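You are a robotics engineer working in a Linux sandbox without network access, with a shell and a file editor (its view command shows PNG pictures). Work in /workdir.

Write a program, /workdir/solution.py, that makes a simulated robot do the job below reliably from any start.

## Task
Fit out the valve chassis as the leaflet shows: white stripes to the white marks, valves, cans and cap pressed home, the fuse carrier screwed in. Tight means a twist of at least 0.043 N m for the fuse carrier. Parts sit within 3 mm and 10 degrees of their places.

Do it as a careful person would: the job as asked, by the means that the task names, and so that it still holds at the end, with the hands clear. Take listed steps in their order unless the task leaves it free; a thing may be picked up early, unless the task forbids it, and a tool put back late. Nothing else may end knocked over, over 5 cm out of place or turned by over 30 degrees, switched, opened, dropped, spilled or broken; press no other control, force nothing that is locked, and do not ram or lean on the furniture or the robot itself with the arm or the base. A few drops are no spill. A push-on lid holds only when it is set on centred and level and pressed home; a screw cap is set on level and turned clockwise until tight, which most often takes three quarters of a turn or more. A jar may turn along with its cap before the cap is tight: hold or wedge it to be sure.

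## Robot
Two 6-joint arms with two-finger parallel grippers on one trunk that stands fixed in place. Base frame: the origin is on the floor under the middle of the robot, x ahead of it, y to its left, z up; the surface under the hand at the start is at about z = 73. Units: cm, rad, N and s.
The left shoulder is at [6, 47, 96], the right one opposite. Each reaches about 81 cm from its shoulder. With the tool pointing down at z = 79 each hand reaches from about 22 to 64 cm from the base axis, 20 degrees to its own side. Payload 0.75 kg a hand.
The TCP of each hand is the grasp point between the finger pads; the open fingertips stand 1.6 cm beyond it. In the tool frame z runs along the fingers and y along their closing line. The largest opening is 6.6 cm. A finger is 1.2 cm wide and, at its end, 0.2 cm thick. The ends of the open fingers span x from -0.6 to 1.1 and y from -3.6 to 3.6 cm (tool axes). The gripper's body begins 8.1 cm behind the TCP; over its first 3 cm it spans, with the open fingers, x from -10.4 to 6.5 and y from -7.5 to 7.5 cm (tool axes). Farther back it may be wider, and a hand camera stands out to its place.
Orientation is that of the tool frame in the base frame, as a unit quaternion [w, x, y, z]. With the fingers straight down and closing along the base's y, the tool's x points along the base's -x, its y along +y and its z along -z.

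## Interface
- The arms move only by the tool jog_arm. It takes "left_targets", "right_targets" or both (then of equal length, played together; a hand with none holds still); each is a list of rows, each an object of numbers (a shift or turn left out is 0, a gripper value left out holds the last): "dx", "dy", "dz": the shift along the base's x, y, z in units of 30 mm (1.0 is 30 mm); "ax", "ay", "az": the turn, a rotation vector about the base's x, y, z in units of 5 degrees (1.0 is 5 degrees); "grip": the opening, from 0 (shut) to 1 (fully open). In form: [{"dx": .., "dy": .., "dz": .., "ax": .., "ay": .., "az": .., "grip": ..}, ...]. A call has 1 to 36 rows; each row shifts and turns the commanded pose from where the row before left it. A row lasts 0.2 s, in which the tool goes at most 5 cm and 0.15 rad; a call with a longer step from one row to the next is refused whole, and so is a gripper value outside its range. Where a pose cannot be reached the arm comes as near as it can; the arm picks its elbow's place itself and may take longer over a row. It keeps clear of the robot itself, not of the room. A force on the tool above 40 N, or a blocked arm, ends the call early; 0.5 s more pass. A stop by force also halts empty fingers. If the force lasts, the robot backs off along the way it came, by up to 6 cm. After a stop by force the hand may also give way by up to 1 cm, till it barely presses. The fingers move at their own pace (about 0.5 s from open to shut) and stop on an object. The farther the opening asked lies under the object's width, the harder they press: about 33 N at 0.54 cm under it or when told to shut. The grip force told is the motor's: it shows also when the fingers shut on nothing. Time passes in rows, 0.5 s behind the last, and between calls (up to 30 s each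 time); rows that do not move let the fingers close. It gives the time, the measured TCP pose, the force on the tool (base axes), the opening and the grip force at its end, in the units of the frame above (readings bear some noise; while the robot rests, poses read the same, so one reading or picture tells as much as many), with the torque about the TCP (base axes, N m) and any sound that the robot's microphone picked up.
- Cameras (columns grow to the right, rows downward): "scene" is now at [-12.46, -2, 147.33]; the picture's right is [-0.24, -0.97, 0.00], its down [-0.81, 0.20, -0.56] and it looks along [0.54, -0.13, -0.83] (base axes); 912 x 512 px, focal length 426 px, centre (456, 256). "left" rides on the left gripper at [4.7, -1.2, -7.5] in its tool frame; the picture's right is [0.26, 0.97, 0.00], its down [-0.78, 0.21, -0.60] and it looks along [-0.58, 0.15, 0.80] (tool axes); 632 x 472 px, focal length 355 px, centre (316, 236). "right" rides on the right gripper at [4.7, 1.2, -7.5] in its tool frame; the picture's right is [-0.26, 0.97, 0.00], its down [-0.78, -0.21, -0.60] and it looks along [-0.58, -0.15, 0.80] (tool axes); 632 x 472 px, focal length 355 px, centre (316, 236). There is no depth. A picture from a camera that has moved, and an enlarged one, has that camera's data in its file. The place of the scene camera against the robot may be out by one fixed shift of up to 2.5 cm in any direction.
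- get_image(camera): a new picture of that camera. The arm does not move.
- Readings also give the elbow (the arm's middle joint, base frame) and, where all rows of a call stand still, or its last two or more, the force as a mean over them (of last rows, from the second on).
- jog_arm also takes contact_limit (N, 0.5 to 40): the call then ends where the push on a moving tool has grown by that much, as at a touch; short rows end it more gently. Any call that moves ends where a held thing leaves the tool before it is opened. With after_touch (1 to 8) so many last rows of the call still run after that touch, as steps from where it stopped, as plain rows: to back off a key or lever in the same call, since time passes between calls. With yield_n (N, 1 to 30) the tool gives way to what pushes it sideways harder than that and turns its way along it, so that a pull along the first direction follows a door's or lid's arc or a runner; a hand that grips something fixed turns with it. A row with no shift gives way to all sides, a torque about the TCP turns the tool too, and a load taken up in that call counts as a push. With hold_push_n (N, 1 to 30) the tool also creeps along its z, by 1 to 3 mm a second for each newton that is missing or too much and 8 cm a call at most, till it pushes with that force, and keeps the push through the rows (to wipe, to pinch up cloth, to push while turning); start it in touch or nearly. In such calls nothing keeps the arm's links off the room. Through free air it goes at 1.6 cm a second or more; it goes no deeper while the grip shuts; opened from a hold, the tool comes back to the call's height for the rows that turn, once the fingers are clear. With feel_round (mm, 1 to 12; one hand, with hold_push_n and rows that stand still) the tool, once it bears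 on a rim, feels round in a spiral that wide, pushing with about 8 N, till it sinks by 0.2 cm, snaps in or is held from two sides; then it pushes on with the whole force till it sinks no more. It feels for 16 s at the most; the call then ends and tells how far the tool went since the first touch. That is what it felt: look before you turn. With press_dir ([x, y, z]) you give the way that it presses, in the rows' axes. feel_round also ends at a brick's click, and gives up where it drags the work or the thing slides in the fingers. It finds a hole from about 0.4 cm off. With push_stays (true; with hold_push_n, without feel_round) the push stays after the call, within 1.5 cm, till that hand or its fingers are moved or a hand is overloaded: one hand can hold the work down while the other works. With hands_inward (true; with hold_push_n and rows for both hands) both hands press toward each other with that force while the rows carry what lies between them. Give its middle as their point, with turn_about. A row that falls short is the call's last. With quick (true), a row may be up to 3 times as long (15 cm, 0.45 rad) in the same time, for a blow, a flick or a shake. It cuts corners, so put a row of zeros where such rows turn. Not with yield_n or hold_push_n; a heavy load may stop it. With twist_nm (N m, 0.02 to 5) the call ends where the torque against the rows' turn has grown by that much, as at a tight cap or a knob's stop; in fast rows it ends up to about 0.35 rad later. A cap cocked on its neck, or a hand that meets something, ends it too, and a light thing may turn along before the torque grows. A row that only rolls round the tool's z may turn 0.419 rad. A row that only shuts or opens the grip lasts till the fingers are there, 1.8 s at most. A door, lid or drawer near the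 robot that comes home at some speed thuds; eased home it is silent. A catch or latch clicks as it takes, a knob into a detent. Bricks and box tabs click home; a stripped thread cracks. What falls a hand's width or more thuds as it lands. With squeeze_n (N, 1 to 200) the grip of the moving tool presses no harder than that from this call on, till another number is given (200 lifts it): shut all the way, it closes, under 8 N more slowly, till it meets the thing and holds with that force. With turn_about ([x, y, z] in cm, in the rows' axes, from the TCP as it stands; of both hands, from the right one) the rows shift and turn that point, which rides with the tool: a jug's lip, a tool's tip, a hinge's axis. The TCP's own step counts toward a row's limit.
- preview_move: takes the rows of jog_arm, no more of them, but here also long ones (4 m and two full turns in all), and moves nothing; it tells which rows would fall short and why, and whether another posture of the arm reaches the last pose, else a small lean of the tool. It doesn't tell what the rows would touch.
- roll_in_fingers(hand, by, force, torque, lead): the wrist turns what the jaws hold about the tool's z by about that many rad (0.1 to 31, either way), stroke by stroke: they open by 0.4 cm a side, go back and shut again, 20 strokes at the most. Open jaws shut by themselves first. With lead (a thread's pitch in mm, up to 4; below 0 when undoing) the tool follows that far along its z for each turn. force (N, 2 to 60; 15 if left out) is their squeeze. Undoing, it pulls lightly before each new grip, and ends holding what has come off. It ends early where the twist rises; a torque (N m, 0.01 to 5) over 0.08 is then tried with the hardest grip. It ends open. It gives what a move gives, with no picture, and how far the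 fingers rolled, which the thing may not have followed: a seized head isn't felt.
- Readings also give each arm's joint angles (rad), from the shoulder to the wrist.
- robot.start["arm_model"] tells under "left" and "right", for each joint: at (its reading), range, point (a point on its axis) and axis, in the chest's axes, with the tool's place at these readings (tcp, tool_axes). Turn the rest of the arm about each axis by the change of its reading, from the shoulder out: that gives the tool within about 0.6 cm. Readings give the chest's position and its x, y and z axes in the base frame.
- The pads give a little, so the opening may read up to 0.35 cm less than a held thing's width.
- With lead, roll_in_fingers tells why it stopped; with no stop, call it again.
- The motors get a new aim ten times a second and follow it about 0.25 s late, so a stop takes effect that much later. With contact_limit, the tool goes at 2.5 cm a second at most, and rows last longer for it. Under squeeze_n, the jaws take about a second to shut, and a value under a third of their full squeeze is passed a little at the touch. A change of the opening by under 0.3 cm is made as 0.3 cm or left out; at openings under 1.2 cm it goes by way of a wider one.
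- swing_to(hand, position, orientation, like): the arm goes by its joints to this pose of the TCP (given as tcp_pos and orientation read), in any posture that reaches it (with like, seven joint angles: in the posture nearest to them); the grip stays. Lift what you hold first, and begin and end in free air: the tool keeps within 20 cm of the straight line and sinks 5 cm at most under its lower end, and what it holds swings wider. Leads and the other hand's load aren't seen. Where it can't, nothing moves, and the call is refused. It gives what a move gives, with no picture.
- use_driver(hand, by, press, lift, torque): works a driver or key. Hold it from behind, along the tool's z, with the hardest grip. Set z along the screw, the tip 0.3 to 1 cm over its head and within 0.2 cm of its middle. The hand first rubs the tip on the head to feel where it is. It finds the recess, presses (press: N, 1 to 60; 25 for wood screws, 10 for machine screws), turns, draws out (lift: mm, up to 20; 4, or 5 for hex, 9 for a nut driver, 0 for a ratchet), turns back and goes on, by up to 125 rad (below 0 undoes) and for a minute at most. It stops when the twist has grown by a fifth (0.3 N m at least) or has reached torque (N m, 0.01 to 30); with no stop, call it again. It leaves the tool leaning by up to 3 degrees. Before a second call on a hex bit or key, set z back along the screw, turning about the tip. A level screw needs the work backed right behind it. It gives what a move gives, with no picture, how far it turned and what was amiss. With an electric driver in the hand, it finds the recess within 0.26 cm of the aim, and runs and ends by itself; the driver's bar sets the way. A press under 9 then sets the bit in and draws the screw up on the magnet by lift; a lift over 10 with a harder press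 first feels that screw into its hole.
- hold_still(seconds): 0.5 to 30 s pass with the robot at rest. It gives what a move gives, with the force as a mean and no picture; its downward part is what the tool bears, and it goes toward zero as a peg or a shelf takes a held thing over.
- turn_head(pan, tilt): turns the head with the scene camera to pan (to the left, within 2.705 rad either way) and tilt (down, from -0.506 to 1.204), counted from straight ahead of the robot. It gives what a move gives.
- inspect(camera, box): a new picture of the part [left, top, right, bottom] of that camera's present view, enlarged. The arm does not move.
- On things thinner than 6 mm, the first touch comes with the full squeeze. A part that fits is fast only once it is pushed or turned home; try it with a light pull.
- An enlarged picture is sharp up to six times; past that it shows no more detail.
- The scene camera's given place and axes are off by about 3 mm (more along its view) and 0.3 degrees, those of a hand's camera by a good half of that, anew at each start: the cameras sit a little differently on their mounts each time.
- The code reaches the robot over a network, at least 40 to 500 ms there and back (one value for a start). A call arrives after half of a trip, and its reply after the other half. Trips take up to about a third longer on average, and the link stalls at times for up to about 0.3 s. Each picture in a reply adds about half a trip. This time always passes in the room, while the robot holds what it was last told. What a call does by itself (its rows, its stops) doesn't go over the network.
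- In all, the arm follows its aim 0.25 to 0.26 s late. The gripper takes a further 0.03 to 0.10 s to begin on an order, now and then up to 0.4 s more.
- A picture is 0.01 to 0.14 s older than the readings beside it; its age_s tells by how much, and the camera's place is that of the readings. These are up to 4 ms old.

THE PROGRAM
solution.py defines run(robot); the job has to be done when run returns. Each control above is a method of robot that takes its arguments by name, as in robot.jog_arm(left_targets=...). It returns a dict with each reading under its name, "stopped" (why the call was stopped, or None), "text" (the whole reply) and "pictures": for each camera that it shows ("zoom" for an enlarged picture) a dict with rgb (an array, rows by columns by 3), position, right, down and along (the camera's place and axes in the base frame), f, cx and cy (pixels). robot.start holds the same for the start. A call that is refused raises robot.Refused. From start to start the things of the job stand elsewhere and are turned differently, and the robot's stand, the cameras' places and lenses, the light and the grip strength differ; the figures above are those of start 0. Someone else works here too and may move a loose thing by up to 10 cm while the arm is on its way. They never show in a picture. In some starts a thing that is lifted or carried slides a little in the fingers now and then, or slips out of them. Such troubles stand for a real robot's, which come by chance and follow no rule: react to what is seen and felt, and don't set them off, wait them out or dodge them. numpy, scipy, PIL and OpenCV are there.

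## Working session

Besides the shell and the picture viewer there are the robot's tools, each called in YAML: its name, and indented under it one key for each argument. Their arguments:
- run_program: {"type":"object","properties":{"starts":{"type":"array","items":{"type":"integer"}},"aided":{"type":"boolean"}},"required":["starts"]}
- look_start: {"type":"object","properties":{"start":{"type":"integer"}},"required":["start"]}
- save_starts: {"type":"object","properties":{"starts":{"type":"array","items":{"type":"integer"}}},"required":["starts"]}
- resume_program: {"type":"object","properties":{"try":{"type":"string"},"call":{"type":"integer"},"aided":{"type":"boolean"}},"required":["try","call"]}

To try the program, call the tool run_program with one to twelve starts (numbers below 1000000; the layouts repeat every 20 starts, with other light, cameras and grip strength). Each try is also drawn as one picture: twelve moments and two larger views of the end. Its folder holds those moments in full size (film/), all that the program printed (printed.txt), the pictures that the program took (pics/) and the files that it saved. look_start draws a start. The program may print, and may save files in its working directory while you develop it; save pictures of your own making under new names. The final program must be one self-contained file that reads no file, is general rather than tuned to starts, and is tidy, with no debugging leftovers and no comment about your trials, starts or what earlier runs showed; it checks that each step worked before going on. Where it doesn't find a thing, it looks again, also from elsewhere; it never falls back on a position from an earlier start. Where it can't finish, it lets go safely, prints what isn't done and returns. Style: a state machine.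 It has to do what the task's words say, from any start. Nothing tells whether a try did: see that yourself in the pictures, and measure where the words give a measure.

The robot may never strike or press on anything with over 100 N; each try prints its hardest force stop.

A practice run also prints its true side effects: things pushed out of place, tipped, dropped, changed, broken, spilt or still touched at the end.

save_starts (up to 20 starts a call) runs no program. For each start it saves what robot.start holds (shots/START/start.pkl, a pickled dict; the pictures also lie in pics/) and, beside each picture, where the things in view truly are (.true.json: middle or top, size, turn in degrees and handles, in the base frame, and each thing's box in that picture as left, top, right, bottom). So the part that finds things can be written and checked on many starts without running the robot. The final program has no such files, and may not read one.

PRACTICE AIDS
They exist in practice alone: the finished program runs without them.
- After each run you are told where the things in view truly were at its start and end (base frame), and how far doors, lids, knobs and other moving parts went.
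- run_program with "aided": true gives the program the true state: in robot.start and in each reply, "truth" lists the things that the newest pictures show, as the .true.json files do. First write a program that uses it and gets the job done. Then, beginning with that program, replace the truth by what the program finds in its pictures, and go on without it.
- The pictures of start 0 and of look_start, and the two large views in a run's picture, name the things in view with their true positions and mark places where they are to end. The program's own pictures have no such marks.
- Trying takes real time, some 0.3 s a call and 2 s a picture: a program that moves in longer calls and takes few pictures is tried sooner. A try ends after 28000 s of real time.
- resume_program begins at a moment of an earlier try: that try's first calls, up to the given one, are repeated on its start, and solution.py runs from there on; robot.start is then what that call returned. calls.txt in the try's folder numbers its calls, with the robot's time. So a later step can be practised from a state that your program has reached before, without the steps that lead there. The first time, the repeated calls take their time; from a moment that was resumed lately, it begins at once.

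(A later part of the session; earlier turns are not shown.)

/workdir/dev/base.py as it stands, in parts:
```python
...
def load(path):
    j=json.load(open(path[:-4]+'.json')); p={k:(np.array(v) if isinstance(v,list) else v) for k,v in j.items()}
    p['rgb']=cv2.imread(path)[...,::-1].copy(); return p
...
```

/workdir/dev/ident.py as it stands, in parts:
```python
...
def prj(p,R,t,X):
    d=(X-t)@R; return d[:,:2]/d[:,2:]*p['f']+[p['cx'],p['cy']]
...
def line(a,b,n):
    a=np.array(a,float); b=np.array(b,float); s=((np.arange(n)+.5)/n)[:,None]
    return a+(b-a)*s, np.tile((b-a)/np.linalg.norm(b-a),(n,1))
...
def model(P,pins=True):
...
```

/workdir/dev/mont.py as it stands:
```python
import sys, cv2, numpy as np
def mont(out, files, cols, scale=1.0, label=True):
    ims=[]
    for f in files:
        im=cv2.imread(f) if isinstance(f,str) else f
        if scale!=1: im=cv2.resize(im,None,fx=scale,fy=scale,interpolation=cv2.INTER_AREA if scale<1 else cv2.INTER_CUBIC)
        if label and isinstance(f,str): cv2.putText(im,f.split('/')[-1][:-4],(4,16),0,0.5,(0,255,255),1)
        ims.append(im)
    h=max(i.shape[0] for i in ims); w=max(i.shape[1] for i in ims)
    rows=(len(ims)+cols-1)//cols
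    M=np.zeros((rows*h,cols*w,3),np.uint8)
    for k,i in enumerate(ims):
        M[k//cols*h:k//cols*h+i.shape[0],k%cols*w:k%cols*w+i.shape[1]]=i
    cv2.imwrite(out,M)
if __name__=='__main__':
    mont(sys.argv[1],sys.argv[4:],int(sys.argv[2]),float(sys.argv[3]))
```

View /workdir/view/a.png

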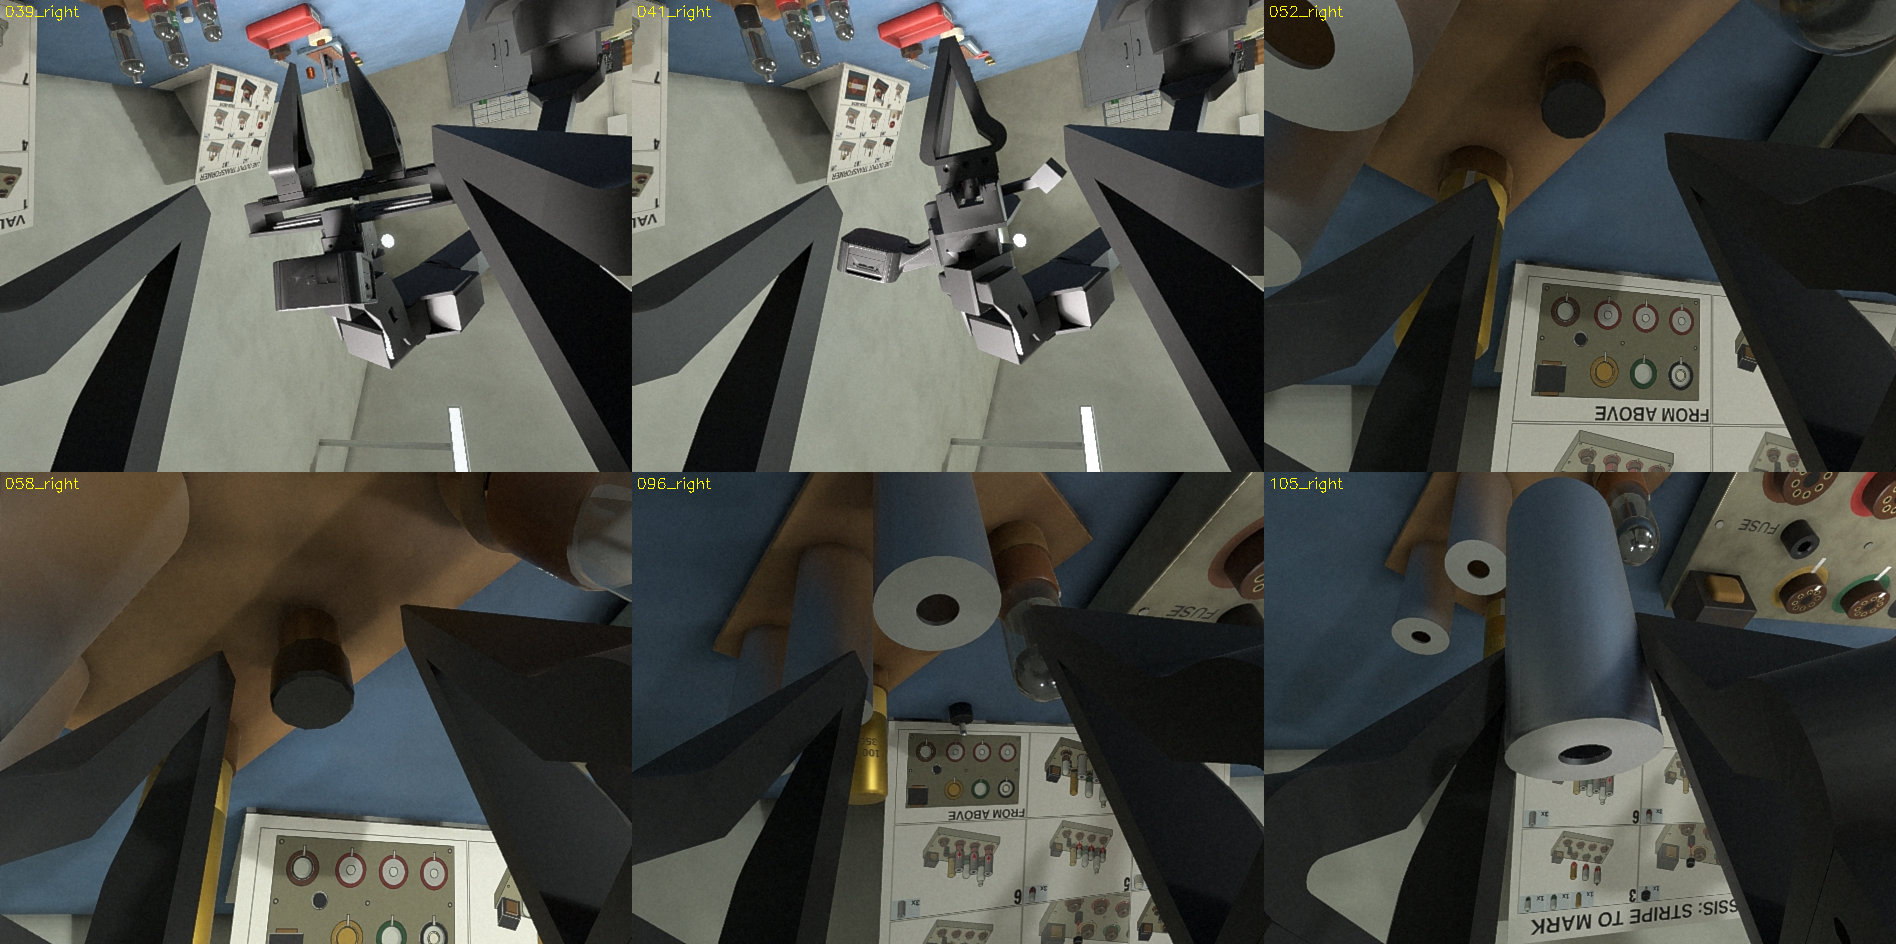

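View /workdir/view/b.png

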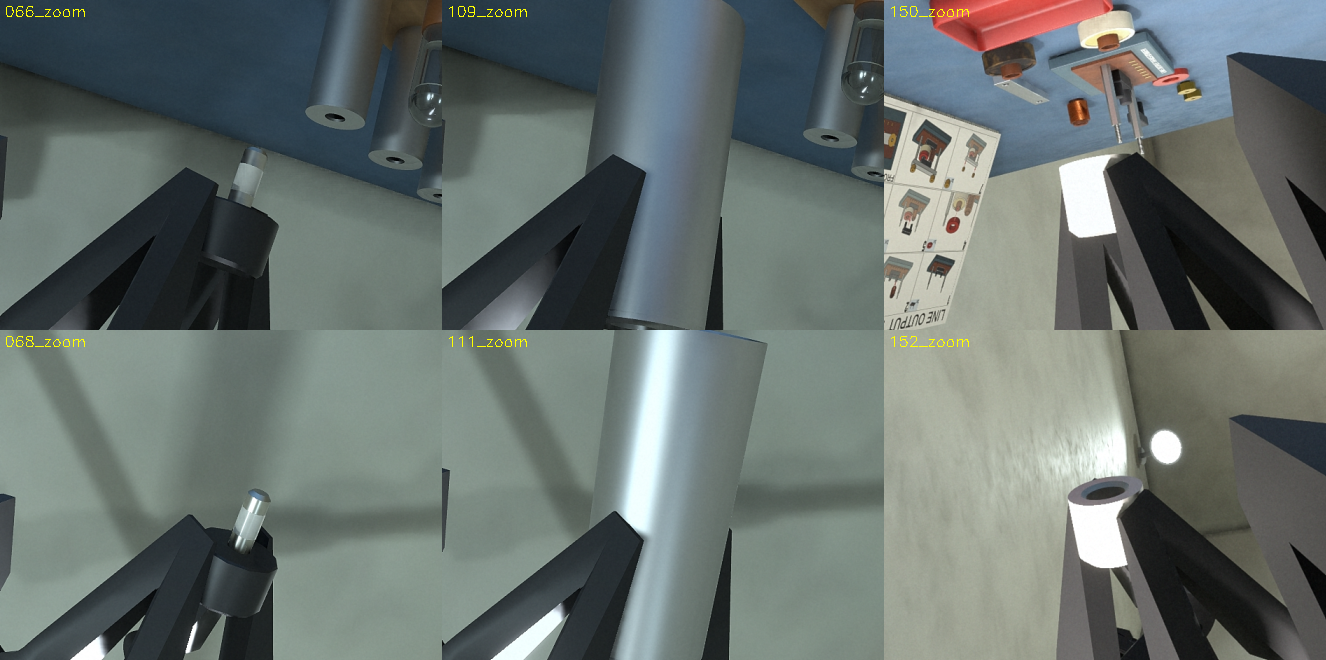

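```bash
cd /workdir; P=runs/006_start0/pics; python3 dev/mont.py view/a.png 3 1 $P/016_left.png $P/026_left.png $P/032_left.png $P/037_left.png $P/042_left.png $P/045_left.png $P/049_zoom.png $P/052_zoom.png $P/055_zoom.png; cat runs/006_start0/solution.py; cat runs/008_start0/log.txt | head -70
```

```text
import sys, os; sys.path.insert(0,'/workdir/dev')
from rig import *
def run(robot):
    say(things(robot.start))
    L=Hand(robot,'left'); R=Hand(robot,'right')
    R.to([30,-35,100],tool(0,0)); L.to([32,20,100],tool(0,0))
    R.calibrate(); R.to([30,-25,98],tool(20,10)); L.calibrate()
    # pick the near red valve
    az=-45+27; T=tool(az,25); P=np.array([51.6,17.7,79.0])
    L.to(P+[0,0,10],T,grip=.7); robot.get_image(camera='left')
    L.to(P+[0,0,3.5],T,fine=3); robot.get_image(camera='left')
    L.to(P,T,fine=3,step=1); robot.get_image(camera='left')
    r=L.jog([{'grip':0},{},{}]); say(r['text'])
    r=robot.get_image(camera='left'); say(things(r))
    L.to(P+[0,0,4],T,step=.7); r=robot.get_image(camera='left'); say(things(r))
    L.to(P+[0,0,12],T)
    L.to([36,5,96],tool(-45,25)); r=robot.get_image(camera='left'); say(things(r))
    X=np.array([36,5,92.])
    for az,tilt,dist in [(75,60,20),(45,60,20),(75,85,22)]:
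        R.to(*R.aim(X,az,tilt,dist)); robot.get_image(camera='right'); R.zoom(X,3.5)
    R.to([30,-25,98],tool(20,10))
    pickle.dump((robot.start,L.x,R.x,L.cp,L.cR,R.cp,R.cR),open('log.pkl','wb'))
right to [30.0, -35.0, 100.0] err [0.04, 0.03, 0.22] [-0.0, 0.0, -0.11] f [2.1, 0.7, 1.0] open 6.6
left to [32.0, 20.0, 100.0] err [-0.11, 0.02, -0.14] [0.57, 0.46, 0.23] f [1.6, -2.7, 0.4] open 6.6
STOP stopped in row 2 (left hand): the force on the tool passed its limit at 41 N (the readings are from after the stop); the commanded pose is now the measured one
STOP stopped in row 7 (left hand): the force on the tool passed its limit at 40 N (the readings are from after the stop); the commanded pose is now the measured one
STOP stopped in row 4 (left hand): the force on the tool passed its limit at 40 N (the readings are from after the stop); the commanded pose is now the measured one
STOP stopped in row 3 (left hand): the force on the tool passed its limit at 42 N (the readings are from after the stop); the commanded pose is now the measured one
STOP stopped in row 6 (left hand): the force on the tool passed its limit at 55 N (the readings are from after the stop); the commanded pose is now the measured one
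STOP stopped in row 7 (left hand): the force on the tool passed its limit at 49 N (the readings are from after the stop); the commanded pose is now the measured one
STOP stopped in row 5 (left hand): the force on the tool passed its limit at 40 N (the readings are from after the stop); the commanded pose is now the measured one
STOP stopped in row 6 (left hand): the force on the tool passed its limit at 47 N (the readings are from after the stop); the commanded pose is now the measured one
STOP stopped in row 3 (left hand): the force on the tool passed its limit at 47 N (the readings are from after the stop); the commanded pose is now the measured one
STOP stopped in row 7 (left hand): the force on the tool passed its limit at 42 N (the readings are from after the stop); the commanded pose is now the measured one
STOP stopped in row 4 (left hand): the force on the tool passed its limit at 51 N (the readings are from after the stop); the commanded pose is now the measured one
STOP stopped in row 3 (right hand): the force on the tool passed its limit at 40 N (the readings are from after the stop); the commanded pose is now the measured one
STOP stopped in row 7 (right hand): the force on the tool passed its limit at 40 N (the readings are from after the stop); the commanded pose is now the measured one
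STOP stopped in row 7 (right hand): the force on the tool passed its limit at 41 N (the readings are from after the stop); the commanded pose is now the measured one
STOP stopped in row 7 (right hand): the force on the tool passed its limit at 43 N (the readings are from after the stop); the commanded pose is now the measured one
STOP stopped in row 7 (right hand): the force on the tool passed its limit at 43 N (the readings are from after the stop); the commanded pose is now the measured one
STOP stopped in row 8 (right hand): the force on the tool passed its limit at 43 N (the readings are from after the stop); the commanded pose is now the measured one
STOP stopped in row 4 (right hand): the force on the tool passed its limit at 46 N (the readings are from after the stop); the commanded pose is now the measured one
STOP stopped in row 4 (right hand): the force on the tool passed its limit at 44 N (the readings are from after the stop); the commanded pose is now the measured one
STOP stopped in row 3 (right hand): the force on the tool passed its limit at 44 N (the readings are from after the stop); the commanded pose is now the measured one
STOP stopped in row 6 (right hand): the force on the tool passed its limit at 49 N (the readings are from after the stop); the commanded pose is now the measured one
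STOP stopped in row 7 (right hand): the force on the tool passed its limit at 44 N (the readings are from after the stop); the commanded pose is now the measured one
STOP stopped in row 6 (right hand): the force on the tool passed its limit at 45 N (the readings are from after the stop); the commanded pose is now the measured one
STOP stopped in row 8 (right hand): the force on the tool passed its limit at 51 N (the readings are from after the stop); the commanded pose is now the measured one
STOP stopped in row 6 (right hand): the force on the tool passed its limit at 47 N (the readings are from after the stop); the commanded pose is now the measured one
STOP stopped in row 7 (right hand): the force on the tool passed its limit at 47 N (the readings are from after the stop); the commanded pose is now the measured one
STOP stopped in row 3 (right hand): the force on the tool passed its limit at 44 N (the readings are from after the stop); the commanded pose is now the measured one
STOP stopped in row 7 (right hand): the force on the tool passed its limit at 49 N (the readings are from after the stop); the commanded pose is now the measured one
STOP stopped in row 6 (right hand): the force on the tool passed its limit at 51 N (the readings are from after the stop); the commanded pose is now the measured one
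STOP stopped in row 8 (right hand): the force on the tool passed its limit at 43 N (the readings are from after the stop); the commanded pose is now the measured one
STOP stopped in row 8 (right hand): the force on the tool passed its limit at 44 N (the readings are from after the stop); the commanded pose is now the measured one
STOP stopped in row 7 (right hand): the force on the tool passed its limit at 48 N (the readings are from after the stop); the commanded pose is now the measured one
```

View /workdir/view/a.png

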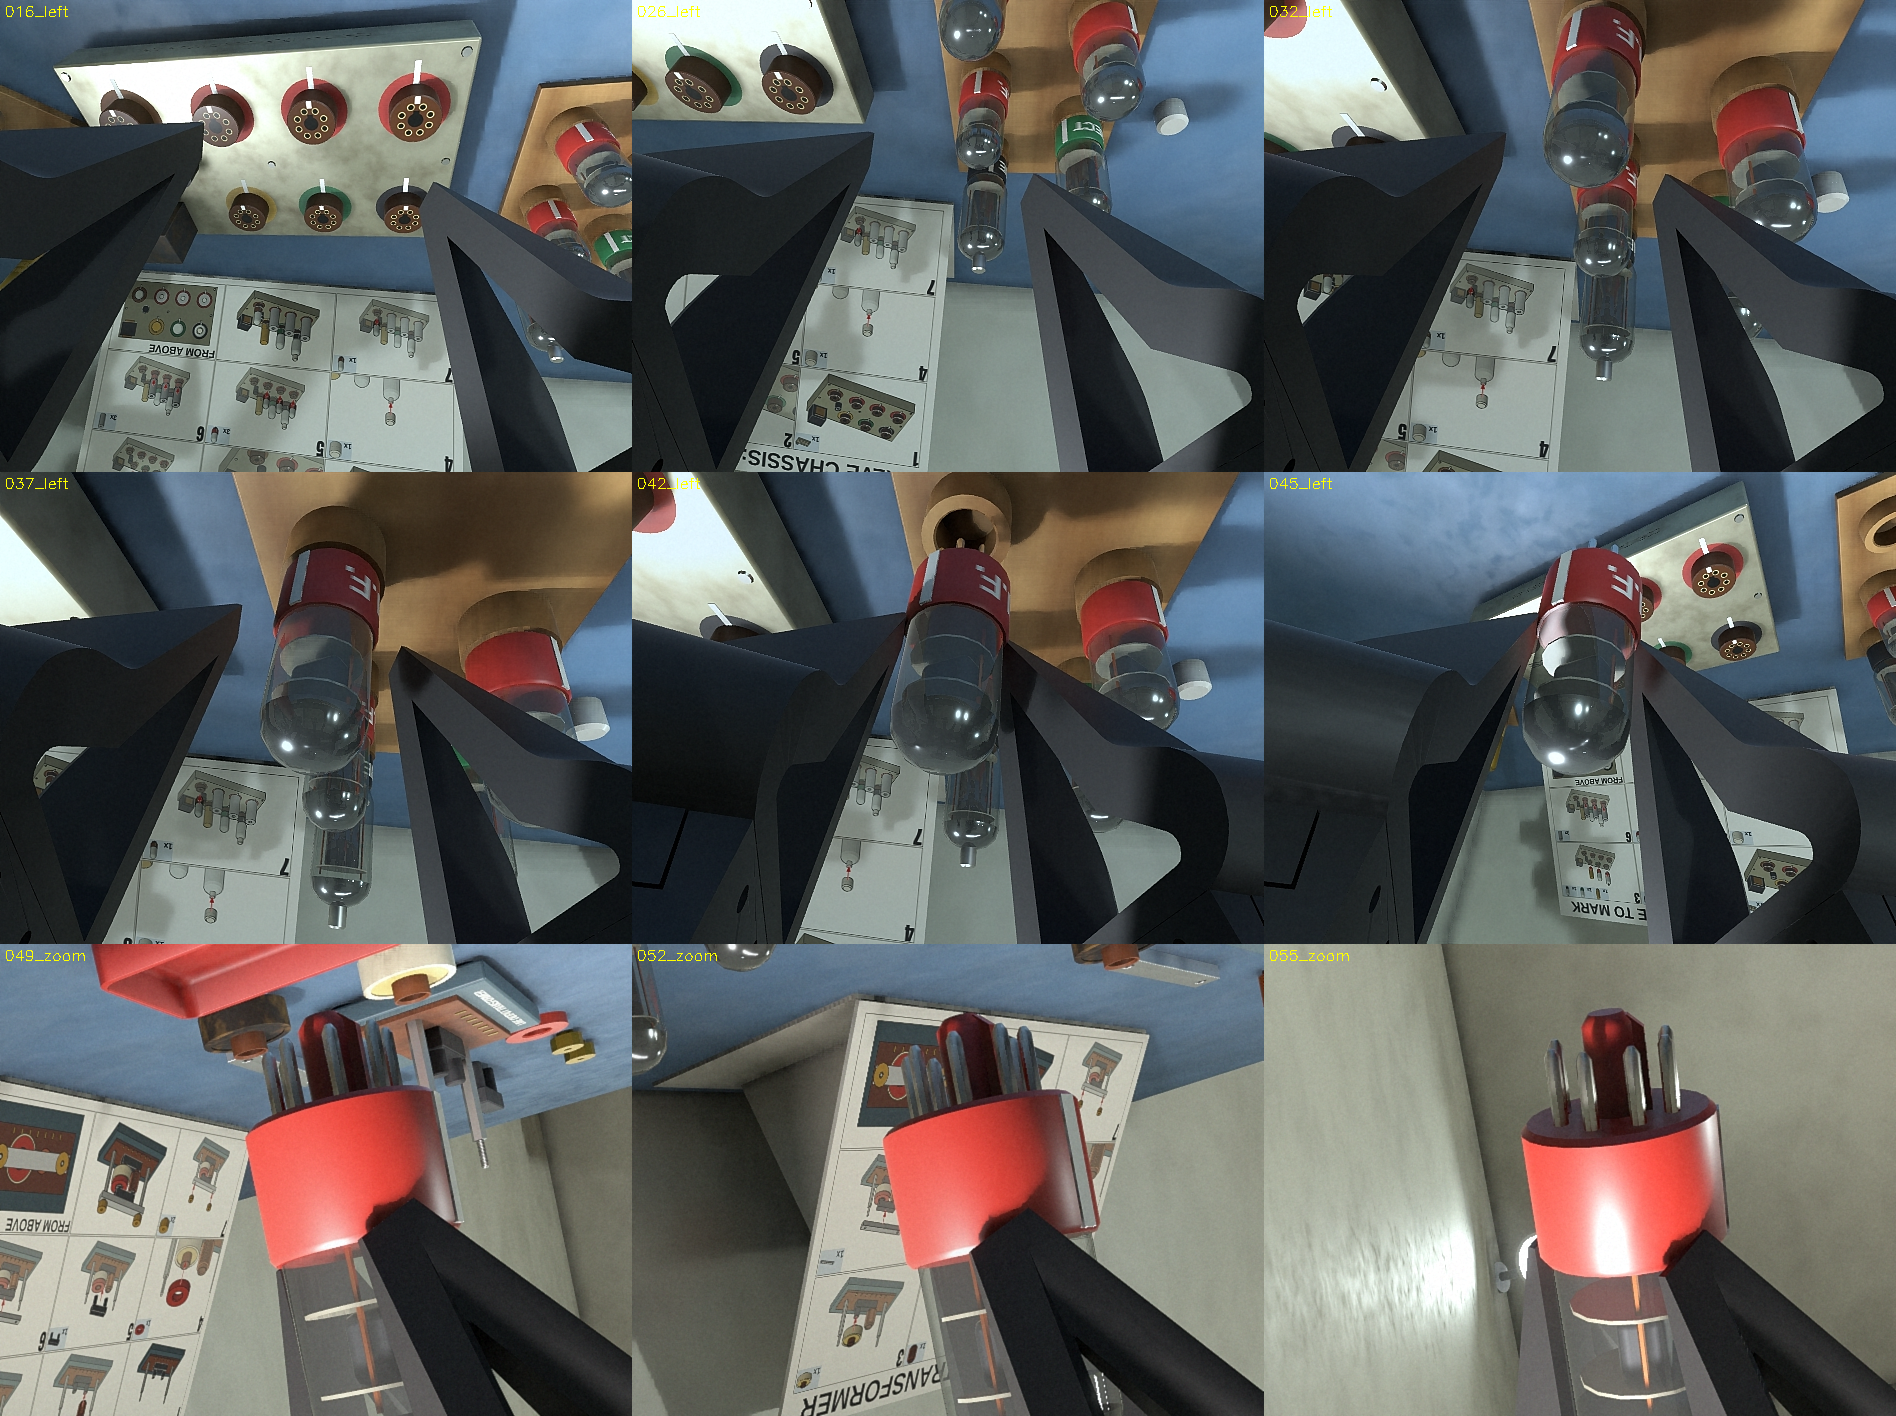

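```bash
cd /workdir; cat runs/008_start0/solution.py; cat dev/fr2.py; ls runs/008_start0; head -30 runs/009_start0/log.txt; python3 - <<'E'
import pickle
st=pickle.load(open('shots/0/start.pkl','rb'))
print(st.keys()); print(st['arm_model'])
E
```

```text
import sys, os; sys.path.insert(0,'/workdir/dev')
from rig import *
def run(robot):
    log=[]; rng=np.random.default_rng(1)
    A={s:Hand(robot,s) for s in ('left','right')}
    A['right'].to([30,-35,100],tool(0,0)); A['left'].to([32,20,100],tool(0,0))
    for side,sg in (('left',-1),('right',1)):
        a=A[side]; m=a.m
        def c(p,R,tag,**k):
            r=a.cmd(p,R,still=3,**k); log.append((tag,side,a.cp.copy(),a.cR.copy(),r))
            if r['stopped']: a.cp,a.cR=a.p,a.R
        for P,az,tilt in [([34,8*sg,75.],55,30),([32,-8*sg,75.],10,20)]:
            P=np.array(P); T=tool(az*sg,tilt)
            c(P+[0,0,12],T,'go',grip=0); c(P+[0,0,1],T,'go'); 
            for z in (0,-1,-1.5,-2,-2.5,-3): c(P+[0,0,z],T,'press',step=.5)
            for i in range(12):
                c(P+[0,0,-2.5]+rng.uniform(-.6,.6,3),rv(rng.uniform(-.06,.06,3))@T,'rand',step=.5,astep=.03)
            for z in (-2.5,-2,-1.5,-1,0,1,2): c(P+[0,0,z],T,'press',step=.5)
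            c(P+[0,0,12],T,'go')
        c(np.array([30,-30*sg,100.]),tool(0,0),'go')
    pickle.dump((robot.start,log),open('log.pkl','wb'))
import sys; sys.path.insert(0,'/workdir/dev')
from base import *
img=np.full((4*220,6*260,3),255,np.uint8); row=0
for run in sys.argv[1:]:
  st,log=pickle.load(open(run+'/log.pkl','rb'))
  for sd in ('left','right'):
    D=[]
    for tag,side,cp,cR,r in log:
        if side!=sd or r['stopped']: continue
        m=st['arm_model'][side]; q=ik(m,r[side+'_joint angles'],np.array(r[side+'_tcp_pos']),q2R(r[side+'_orientation'])); qc=ik(m,q,cp,cR)
        F=np.r_[np.array(r.get(side+'_mean force',r[side+'_force']))/100,r[side+'_torque']]; D.append(np.r_[(qc-q)[JJ],-jac(m,q).T@F])
    D=np.array(D); print(run,sd,[rd(np.polyfit(D[:,j],D[:,6+j],1),2) for j in range(6)])
    for j in range(6):
        x,y=D[:,j],D[:,6+j]
        for a,b in zip(x,y): cv2.circle(img,(int(j*260+20+(a-x.min())/np.ptp(x)*220),int(row*220+205-(b-y.min())/np.ptp(y)*170)),2,(200,0,0),-1)
        cv2.putText(img,'%.0f..%.0f mrad %.1f..%.1f'%(x.min()*1e3,x.max()*1e3,y.min(),y.max()),(j*260+5,row*220+20),0,.5,(0,0,0),1)
    row+=1
cv2.imwrite('view/a.png',img)
calls.txt
film
film.png
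log.pkl
log.txt
pics
printed.txt
solution.py
time_s: 1.5
left_tcp_pos: [34.25, 8.31, 103.55]
left_orientation: [-0.004, 0.002, 1.0, 0.005]
left_force: [1.8, -1.2, 0.9]
left_torque: [0.06, 0.06, 0.0]
left_opening: 6.6
left_grip_force: 0.1
left_joint angles: [0.939, 0.447, 0.0, 1.023, 0.002, 1.686, 0.935]
left_elbow: [16.8, 32.18, 120.49]
right_tcp_pos: [29.59, -34.75, 99.94]
right_orientation: [-0.021, 0.025, 0.999, 0.014]
right_force: [1.2, 0.9, 0.3]
right_torque: [-0.05, 0.03, 0.02]
right_opening: 6.6
right_grip_force: 0.1
right_joint angles: [0.447, -0.267, 0.0, 2.059, 0.045, 1.375, 0.485]
right_elbow: [3.99, -47.91, 126.51]
chest position: [-0.0, -0.01, 96.0]
chest axes: [[1.0, 0.0, 0.0], [0.0, 1.0, 0.0], [0.0, 0.0, 1.0]]
head pan, tilt: [-0.239, 0.981]
swing   -1  -17    1    1   -4   -1 | -0.09 -0.03  0.43 -0.03  0.24  0.02 |   1.2   0.9   0.3 | -0.05  0.03  0.02 | 29.99 -35.00 99.57 1.5 
swing   -3  -29    5   -4  -11   -2 | -0.33 -0.09  0.89 -0.16  0.59 -0.02 |   1.7  -3.1   0.3 |  0.07  0.07  0.03 | 31.89 19.85 99.08 3.0 
swing   -2  -26   -1   -3   -5    0 |  0.24  0.09  1.09  0.09  0.61 -0.06 |   2.9  -2.3   0.8 |  0.05  0.10  0.07 | 31.89 19.95 98.97 3.9 
left to [36.0, -6.0, 85.0] err [-0.39, 0.57, -1.02] [1.33, 0.59, 0.0] f [-1.2, 3.0, 0.1] open 0.0
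   -2   -4  -21    5   -0   -5 | -0.08  0.13 -0.63 -0.02 -0.48  0.03 |  -1.5   2.5   0.9 |  0.07  0.03 -0.02 | 35.61 -5.43 83.98 7.3 
left to [36.0, -6.0, 75.0] err [-0.21, 0.4, -0.15] [0.59, 0.28, 0.11] f [-4.8, 9.5, 12.6] open 0.0
   -1    6  -15    3   -3   -5 | -0.14  3.77 -0.16  0.03 -0.88  0.05 |  -4.4   7.7   9.8 |  0.27  0.11 -0.01 | 35.79 -5.60 74.85 9.2 
left to [36.0, -6.0, 74.1] err [-0.17, 0.35, 0.73] [0.48, 0.04, 0.1] f [-11.8, 22.2, 27.3] open 0.0
   -1   25  -20    6  -14   -6 | -0.29  9.67 -1.02 -0.06 -2.52  0.01 | -12.7  22.3  26.0 |  0.52  0.30  0.03 | 35.83 -5.65 74.83 10.4 
push  5    3    6   -6    6    5    1 |  0.14  5.25  1.30  0.13 -0.14  0.06 |  -2.9   6.1  11.1 |  0.01  0.02 -0.07 | 35.81 -5.62 74.85 12.1 
dict_keys(['stopped', 'text', 'time_s', 'left_tcp_pos', 'left_orientation', 'left_force', 'left_torque', 'left_opening', 'left_grip_force', 'left_joint angles', 'left_elbow', 'right_tcp_pos', 'right_orientation', 'right_force', 'right_torque', 'right_opening', 'right_grip_force', 'right_joint angles', 'right_elbow', 'chest position', 'chest axes', 'head pan, tilt', 'pictures', 'arm_model'])
{'left': {'at': [0.93951, 0.44698, 0.0, 1.02172, 0.0014, 1.68861, 0.93515], 'range': [[-3.05433, 3.05433], [-1.81514, 1.22173], [0.0, 0.0], [0.03491, 3.10669], [-3.05433, 3.05433], [-1.8326, 2.19911], [-3.05433, 3.05433]], 'point': [[6.0, 47.0, -4.81], [6.0, 47.0, 0.0], [6.0, 47.0, 0.0], [16.82, 32.2, 24.48], [28.57, 16.13, 26.51], [34.44, 8.1, 27.53], [34.33, 8.23, 17.06]], 'axis': [[0.0, 0.0, -1.0], [0.8073, 0.5902, 0.0], [0.0, 0.0, 0.0], [0.8073, 0.5902, 0.0], [-0.5871, 0.8031, -0.1018], [0.8074, 0.5901, -0.0014], [0.0105, -0.012, 0.9999]], 'slides': [False, False, False, False, False, False, False], 'tcp': [34.23, 8.34, 7.56], 'tool_axes': [[-0.9999,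 0.0037, 0.0098], [0.0038, 0.9999, 0.012], [-0.0097, 0.012, -0.9999]]}, 'right': {'at': [0.58678, 0.18012, 0.0, 1.4858, 0.00209, 1.48894, 0.58277], 'range': [[-3.05433, 3.05433], [-1.81514, 1.22173], [0.0, 0.0], [0.03491, 3.10669], [-3.05433, 3.05433], [-1.8326, 2.19911], [-3.05433, 3.05433]], 'point': [[6.0, -47.0, -4.8], [6.0, -47.0, 0.0], [6.0, -47.0, 0.0], [15.36, -40.78, 28.45], [31.93, -29.75, 26.55], [40.22, -24.24, 25.6], [40.09, -24.3, 15.12]], 'axis': [[0.0, 0.0, 1.0], [-0.5538, 0.8327, 0.0], [0.0, 0.0, 0.0], [-0.5538, 0.8327, 0.0], [0.8289, 0.5512, -0.0951], [-0.5536, 0.8328, 0.0021], [-0.0123, -0.0057, -0.9999]], 'slides': [False, False, False, False, False, False, False], 'tcp': [39.98, -24.35, 5.62], 'tool_axes': [[-0.9999, -0.003, 0.0116], [-0.0031, 1.0, -0.0056], [-0.0116, -0.0057, -0.9999]]}}
```

```bash
cd /workdir; cat runs/009_start0/pics/052_right.json; echo; cat runs/009_start0/pics/066_zoom.json; echo; cat start0/pics/000_scene.json; python3 - <<'E'
import sys; sys.path.insert(0,'dev')
from ident import *
G=pickle.load(open('runs/009_start0/grip.pkl','rb'))
print({k:v for k,v in G[0][0].items() if k!='rgb'})
out=[]
for (p,(R,t),(a,B),op),ax in zip(G,(1,0)):
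    u,v=np.meshgrid(np.arange(-12,12,.025),np.arange(-18,3,.025))
    X=np.zeros(u.shape+(3,)); X[...,ax]=u; X[...,2]=v
    if ax==0:
        c=B.T@(t-a); X[...,1]=np.sign(c[1])*op/2
    print(B.T@(t-a),op)
    uv=prj(p,R,t,a+X.reshape(-1,3)@B.T).reshape(u.shape+(2,)).astype(np.float32)
    im=cv2.remap((255*(p['rgb'][...,::-1]/255.)**.6).astype(np.uint8),uv[...,0]-.5,uv[...,1]-.5,cv2.INTER_CUBIC)
    for k in range(-12,12,2): cv2.line(im,((k+12)*40,0),((k+12)*40,2000),(0,255,0),1); cv2.putText(im,str(k),((k+12)*40,12),0,.5,(0,0,255),1)
    for k in range(-18,3,2): cv2.line(im,(0,(k+18)*40),(2000,(k+18)*40),(0,255,0),1); cv2.putText(im,str(k),(0,(k+18)*40),0,.5,(0,0,255),1)
    out.append(im)
cv2.imwrite('view/a.png',np.hstack(out))
E
```

```text
{"position": [51.47, -27.37, 87.91], "right": [-0.12, 0.988, 0.0975], "down": [0.6808, 0.0104, 0.7324], "along": [0.7225, 0.1543, -0.674], "f": 354.7, "cx": 316.0, "cy": 236.0, "age_s": 0.046}
{"position": [32.35, 15.86, 97.29], "right": [0.937, 0.2885, -0.1971], "down": [0.2029, 0.01, 0.9792], "along": [0.2844, -0.9575, -0.0491], "f": 1170.7, "cx": 378.7, "cy": 567.7, "age_s": 0.031}
{"position": [-12.46, -2.0, 147.33], "right": [-0.2367, -0.9716, 0.0], "down": [-0.8071, 0.1966, -0.5567], "along": [0.5409, -0.1318, -0.8307], "f": 425.7, "cx": 456.0, "cy": 256.0, "age_s": 0.046}{'position': array([ 30.26, -25.79,  99.41]), 'right': array([-0.9135,  0.2894,  0.2861]), 'down': array([ 0.1824, -0.3373,  0.9235]), 'along': array([0.3638, 0.8958, 0.2553]), 'f': 354.7, 'cx': 316.0, 'cy': 236.0, 'age_s': 0.015}
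[-25.84236665  -5.91440087  -4.64528762] 3.6
[  1.47776938 -26.33545439  -5.1240317 ] 3.6
```

View /workdir/view/a.png

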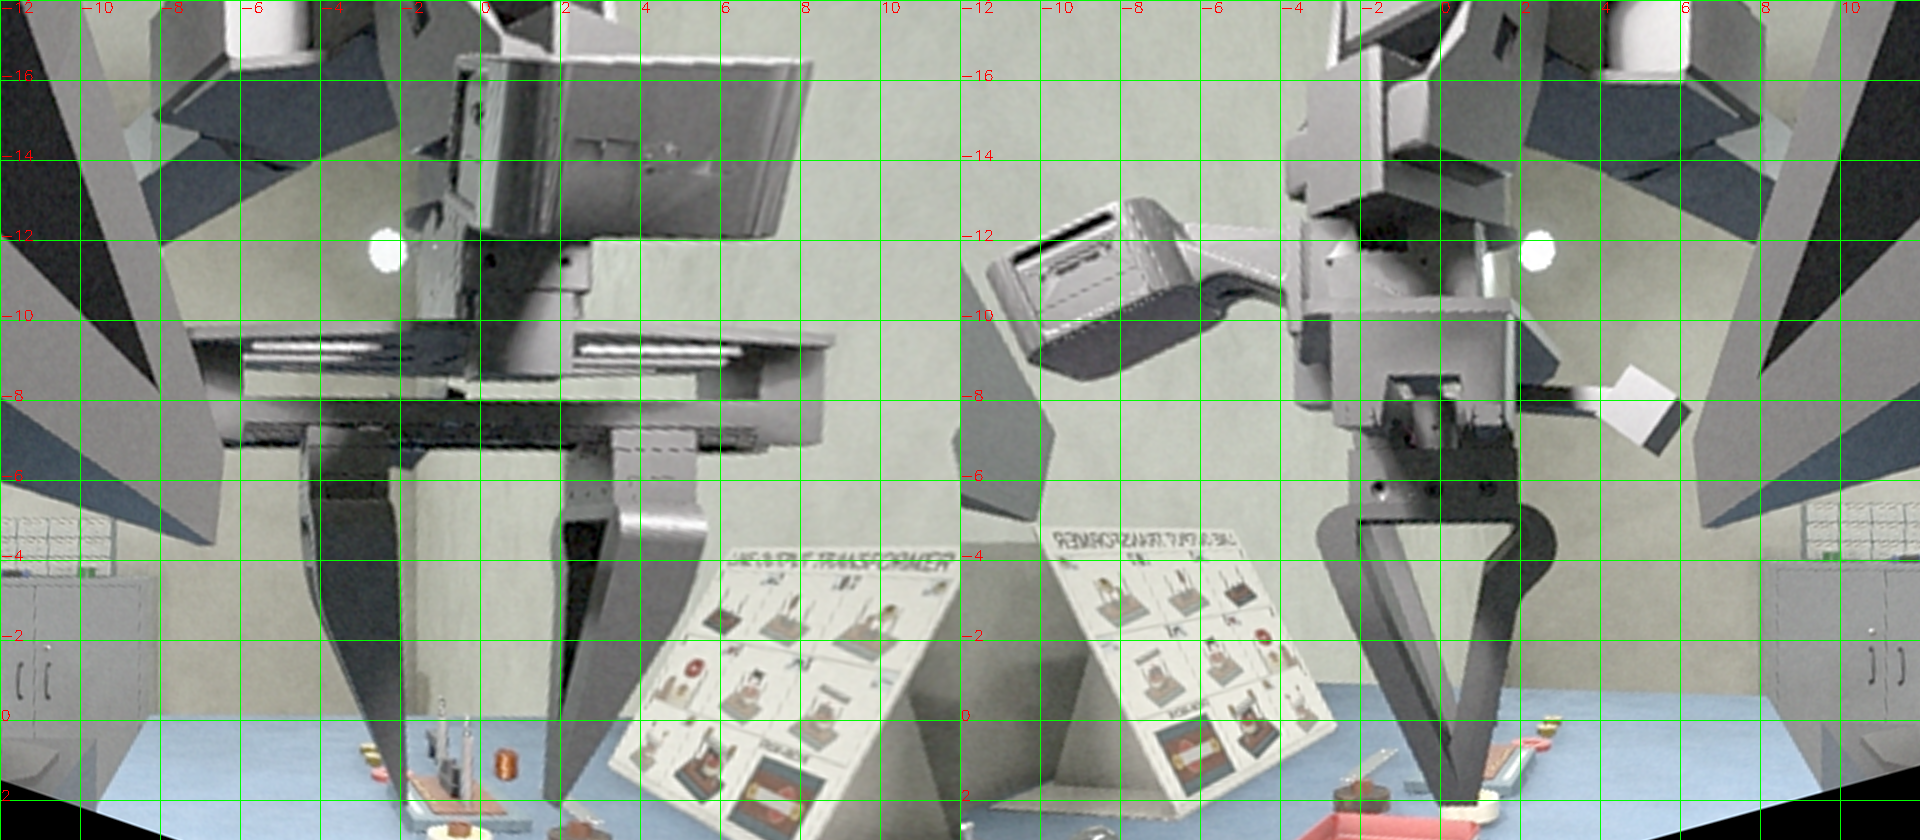

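```bash
mkdir -p /workdir/src; cd /workdir/src
cat > 00_head.py <<'E'
"""Fits out the valve chassis: fuse carrier, capacitor, valves, top cap and screening cans.

Lengths are in cm, angles in rad unless a name says degrees, poses are 4 x 4 matrices in the base frame.
"""
import math
from dataclasses import dataclass, field

import cv2
import numpy as np
from scipy.optimize import least_squares
from scipy.spatial.transform import Rotation

UP = np.array([0.0, 0.0, 1.0])


class Trouble(Exception):
    """A step has not worked."""


E
cat > 10_geom.py <<'E'
# ---------------------------------------------------------------- geometry

def rot(vector):
    return cv2.Rodrigues(np.asarray(vector, float))[0]


def rot_log(matrix):
    return Rotation.from_matrix(matrix).as_rotvec()


def pose(matrix=None, point=(0, 0, 0)):
    out = np.eye(4)
    if matrix is not None:
        out[:3, :3] = matrix
    out[:3, 3] = point
    return out


def upright(point, yaw=0.0):
    return pose(rot(UP * yaw), point)


def small_pose(x):
    return pose(rot(x[3:6]), x[:3])


def invert(frame):
    return pose(frame[:3, :3].T, -frame[:3, :3].T @ frame[:3, 3])


def apply(frame, points):
    return np.asarray(points, float) @ frame[:3, :3].T + frame[:3, 3]


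def shifted(frame, shift):
    return pose(frame[:3, :3], frame[:3, 3] + shift)


def difference(goal, frame):
    """Shift and rotation vector, in base axes, that take frame to goal."""
    return np.r_[goal[:3, 3] - frame[:3, 3], rot_log(goal[:3, :3] @ frame[:3, :3].T)]


def moved(frame, step):
    return pose(rot(step[3:]) @ frame[:3, :3], frame[:3, 3] + step[:3])


def yaw_of(frame):
    return math.atan2(frame[1, 0] - frame[0, 1], frame[0, 0] + frame[1, 1])


def lean_of(frame):
    return math.acos(min(1.0, frame[2, 2]))


def wrap(angle):
    return (angle + math.pi) % (2 * math.pi) - math.pi


def norm(vector):
    return float(np.linalg.norm(vector))


def tool_pose(point, heading, tilt):
    """The fingers point down, leaning out by tilt towards heading, and close across that heading."""
    return pose(rot(UP * heading) @ rot([0, -tilt, 0]) @ np.diag([-1.0, 1.0, -1.0]), point)


class Chain:
    """Kinematics of one arm."""

    def __init__(self, model, chest):
        self.used = [i for i, axis in enumerate(model["axis"]) if any(axis)]
        axes = np.array(model["axis"], float)[self.used] @ chest[:3, :3].T
        self.axes = axes / np.linalg.norm(axes, axis=1, keepdims=True)
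        self.points = apply(chest, np.array(model["point"])[self.used])
        self.at = np.array(model["at"])[self.used]
        self.range = np.array(model["range"])[self.used]
        left, _, right = np.linalg.svd(np.array(model["tool_axes"]).T)
        self.home = chest @ pose(left @ right, model["tcp"])
        self.shoulder = self.points[1]

    def forward(self, q, jacobian=False):
        matrix, shift, axes, points = np.eye(3), np.zeros(3), [], []
        for axis, point, angle in zip(self.axes, self.points, q - self.at):
            axes.append(matrix @ axis)
            points.append(matrix @ point + shift)
            matrix = matrix @ rot(axis * angle)
            shift = points[-1] - matrix @ point
        frame = pose(matrix, shift) @ self.home
        if not jacobian:
            return frame
        return frame, np.hstack([np.cross(axes, frame[:3, 3] - np.array(points)), axes]).T

    def inverse(self, goal, q):
        """Joint angles near q that reach goal, or None."""
        q = np.array(q, float)
        for _ in range(25):
            frame, jacobian = self.forward(q, True)
            error = difference(goal, frame)
            if np.abs(error).max() < 1e-4:
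                return q
            step = np.linalg.lstsq(jacobian, error, rcond=None)[0]
            q += step * min(1.0, 0.4 / np.abs(step).max())
        return None


E
cat > /workdir/dev/t1.py <<'E'
import pickle
class A0:
    def __init__(s,robot,side):
        st=robot.start; s.robot=robot; s.side=side
        s.chain=Chain(st['arm_model'][side],pose(np.array(st['chest axes']).T,st['chest position']))
        s.take(st); s.cmd=s.q.copy(); s.lag=np.array([[-2.5,-25,-15,-4,-5,-4],[2.5,0,3,4,0,4]])/1000; s.way=np.zeros(6,int); s.log=[]
    def take(s,r):
        s.r=r; w,x,y,z=r[s.side+'_orientation']; T=pose(Rotation.from_quat([x,y,z,w]).as_matrix(),r[s.side+'_tcp_pos'])
        q=np.array(r[s.side+'_joint angles'])[s.chain.used]; s.qraw=q
        s.q=s.chain.inverse(T,q); s.T=T
    def send(s,Q,still):
        rows=[]; a=s.chain.forward(s.cmd)
        for q in Q:
            b=s.chain.forward(q); d=difference(b,a); a=b
            rows.append(dict(zip(('dx','dy','dz','ax','ay','az'),map(float,np.r_[d[:3]/3,np.degrees(d[3:])/5]))))
        r=s.robot.jog_arm(**{s.side+'_targets':rows+[{}]*still}); s.cmd=Q[-1] if len(Q) else s.cmd; s.take(r)
        if r['stopped']: print(r['stopped'])
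    def move(s,G,step=2.5,still=2,tag=''):
        T=s.T; d=difference(G,T); n=max(1,math.ceil(norm(d[:3])/step),math.ceil(norm(d[3:])/.09)); q=s.q; Q=[]; q0=s.q.copy(); j=np.arange(6)
        for k in range(1,n+1):
            q1=s.chain.inverse(moved(T,d*k/n),q); dq=q1-q; s.way=np.where(abs(dq)>3e-4,dq>0,s.way).astype(int)
            if k==1: Q.append(q+s.lag[s.way,j])
            q=q1; Q.append(q+s.lag[s.way,j])
        s.send(Q,still); e=s.cmd-s.q; mv=abs(s.q-q0)>.003
        s.lag[s.way[mv],j[mv]]=e[mv]
        s.rec(tag,G,q0)
    def rec(s,tag,G,q0): s.log.append(dict(tag=tag,q=s.q,q0=q0,cmd=s.cmd,way=s.way.copy(),err=difference(s.T,G),r={k:v for k,v in s.r.items() if k.startswith(s.side) or k=='time_s'},qraw=s.qraw))
    def swing(s,G):
        x,y,z,w=Rotation.from_matrix(G[:3,:3]).as_quat()
        s.take(s.robot.swing_to(hand=s.side,position=G[:3,3].tolist(),orientation=[float(v) for v in (w,x,y,z)])); s.cmd=s.chain.inverse(G,s.q)
def run(robot):
    D=math.radians; A={s:A0(robot,s) for s in ('left','right')}
    for side,sg in (('right',1),('left',-1)): A[side].swing(tool_pose([32,-28*sg,100],0,0))
    for side,sg in (('right',1),('left',-1)):
        a=A[side]
        for P,az,tilt in [([43,-24,90],0,35),([57,-28,90],60,35),([50,-16,90],-10,35),([48,-6,90],45,30),([48,6,90],50,40),([56,-5,90],35,38),([52,-10,90],40,10),([36,0,82],60,35)]:
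            G=tool_pose(np.array(P)*[1,sg,1],D(az*sg),D(tilt))
            a.move(shifted(G,UP*4),tag='far'); a.move(shifted(G,UP*1),1,tag='down'); 
            for i in range(2): q0=a.q; a.send([],8); a.rec('wait',shifted(G,UP*1),q0)
            a.move(G,.5,tag='down'); a.move(shifted(G,[.2,-.1,0]),.5,tag='side'); a.move(shifted(G,[-.1,.2,0]),.5,tag='side')
            a.move(shifted(G,UP*1),.5,tag='up'); a.move(shifted(G,UP*4),1,tag='up')
            for i in range(2): q0=a.q; a.send([],8); a.rec('wait',shifted(G,UP*4),q0)
        a.swing(tool_pose([32,-28*sg,100],0,0))
    pickle.dump({s:A[s].log for s in A},open('log.pkl','wb'))
E
cat 00_head.py 10_geom.py ../dev/t1.py > ../solution.py
```

```text
(no output)
```

run_program:
  starts: [0,3]

```text
start 0: the program ran to its end; ended at 362 s after 180 calls; force stops 0; side effects: none; picture: runs/010_start0/film.png
truly, at the start (base frame, cm): fuse carrier middle [57.3, -25.7, 75.3], turned 57.0 degrees; black valve middle [64.6, 18.2, 79.2], turned -103.0 degrees; green valve middle [61.2, 24.1, 78.4], turned -43.0 degrees; plug-in capacitor middle [62.7, -29.3, 78.3], turned -88.0 degrees; white top cap middle [61.3, 30.1, 73.8], turned 121.0 degrees; red valve middle [51.6, 17.7, 77.6], turned -63.0 degrees; red valve middle [54.6, 23.8, 77.6], turned -128.0 degrees; red valve middle [58.1, 18.0, 77.6], turned -78.0 degrees; screening can middle [48.4, -27.1, 77.7], turned 57.0 degrees; screening can middle [54.0, -30.8, 77.7], turned 57.0 degrees; screening can middle [59.6, -34.4, 77.7], turned 57.0 degrees; brown valve middle [51.8, -22.2, 78.1], turned -153.0 degrees; small valve stand middle [55.6, -28.2, 74.2], turned -123.0 degrees; valve chassis middle [52.3, -3.0, 76.7], turned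 -90.0 degrees; valve stand middle [58.0, 21.0, 74.2], turned -88.0 degrees
truly, at the end (base frame, cm): fuse carrier middle [57.3, -25.7, 75.3], turned 57.0 degrees; black valve middle [64.6, 18.2, 79.2], turned -103.0 degrees; green valve middle [61.2, 24.1, 78.4], turned -43.0 degrees; plug-in capacitor middle [62.7, -29.3, 78.3], turned -88.0 degrees; white top cap middle [61.3, 30.1, 73.8], turned 121.0 degrees; red valve middle [51.6, 17.7, 77.6], turned -63.0 degrees; red valve middle [54.6, 23.8, 77.6], turned -128.0 degrees; red valve middle [58.1, 18.0, 77.6], turned -78.0 degrees; screening can middle [48.4, -27.1, 77.7], turned 57.0 degrees; screening can middle [54.0, -30.8, 77.7], turned 57.0 degrees; screening can middle [59.6, -34.4, 77.7], turned 57.0 degrees; brown valve middle [51.8, -22.2, 78.1], turned -153.0 degrees; small valve stand middle [55.6, -28.2, 74.2], turned -123.0 degrees; valve stand middle [58.0, 21.0, 74.2], turned -88.0 degrees; scrap tray middle [51.8, 49.0, 74.2], turned -90.0 degrees; valve chassis middle [52.3, -3.0, 76.7], turned -90.0 degrees

start 3: the program ran to its end; ended at 388 s after 180 calls; force stops 0; side effects: none; picture: runs/010_start3/film.png
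truly, at the start (base frame, cm): fuse carrier middle [50.9, -25.3, 75.3], turned 67.0 degrees; black valve middle [63.8, 15.7, 79.2], turned -101.0 degrees; green valve middle [60.3, 21.4, 78.4], turned -41.0 degrees; plug-in capacitor middle [56.9, -27.9, 78.3], turned -78.0 degrees; white top cap middle [60.6, 30.9, 73.8], turned 109.0 degrees; red valve middle [50.9, 14.8, 77.6], turned -61.0 degrees; red valve middle [53.7, 21.0, 77.6], turned -126.0 degrees; red valve middle [57.4, 15.2, 77.6], turned -76.0 degrees; screening can middle [42.4, -28.3, 77.7], turned 67.0 degrees; screening can middle [48.6, -30.9, 77.7], turned 67.0 degrees; screening can middle [54.8, -33.5, 77.7], turned 67.0 degrees; brown valve middle [44.9, -22.8, 78.1], turned -143.0 degrees; valve chassis middle [52.3, -3.0, 76.7], turned -90.0 degrees; small valve stand middle [49.7, -28.1, 74.2], turned -113.0 degrees; valve stand middle [57.2, 18.2, 74.2], turned -86.0 degrees
truly, at the end (base frame, cm): fuse carrier middle [50.9, -25.3, 75.3], turned 67.0 degrees; black valve middle [63.8, 15.7, 79.2], turned -101.0 degrees; green valve middle [60.3, 21.4, 78.4], turned -41.0 degrees; plug-in capacitor middle [56.9, -27.9, 78.3], turned -78.0 degrees; white top cap middle [60.6, 30.9, 73.8], turned 109.0 degrees; red valve middle [50.9, 14.8, 77.6], turned -61.0 degrees; red valve middle [53.7, 21.0, 77.6], turned -126.0 degrees; red valve middle [57.4, 15.2, 77.6], turned -76.0 degrees; screening can middle [42.4, -28.3, 77.7], turned 67.0 degrees; screening can middle [48.6, -30.9, 77.7], turned 67.0 degrees; screening can middle [54.8, -33.5, 77.7], turned 67.0 degrees; brown valve middle [44.9, -22.8, 78.1], turned -143.0 degrees; small valve stand middle [49.7, -28.1, 74.2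], turned -113.0 degrees; valve stand middle [57.2, 18.2, 74.2], turned -86.0 degrees; scrap tray middle [51.8, 49.0, 74.2], turned -90.0 degrees; valve chassis middle [52.3, -3.0, 76.7], turned -90.0 degrees
```

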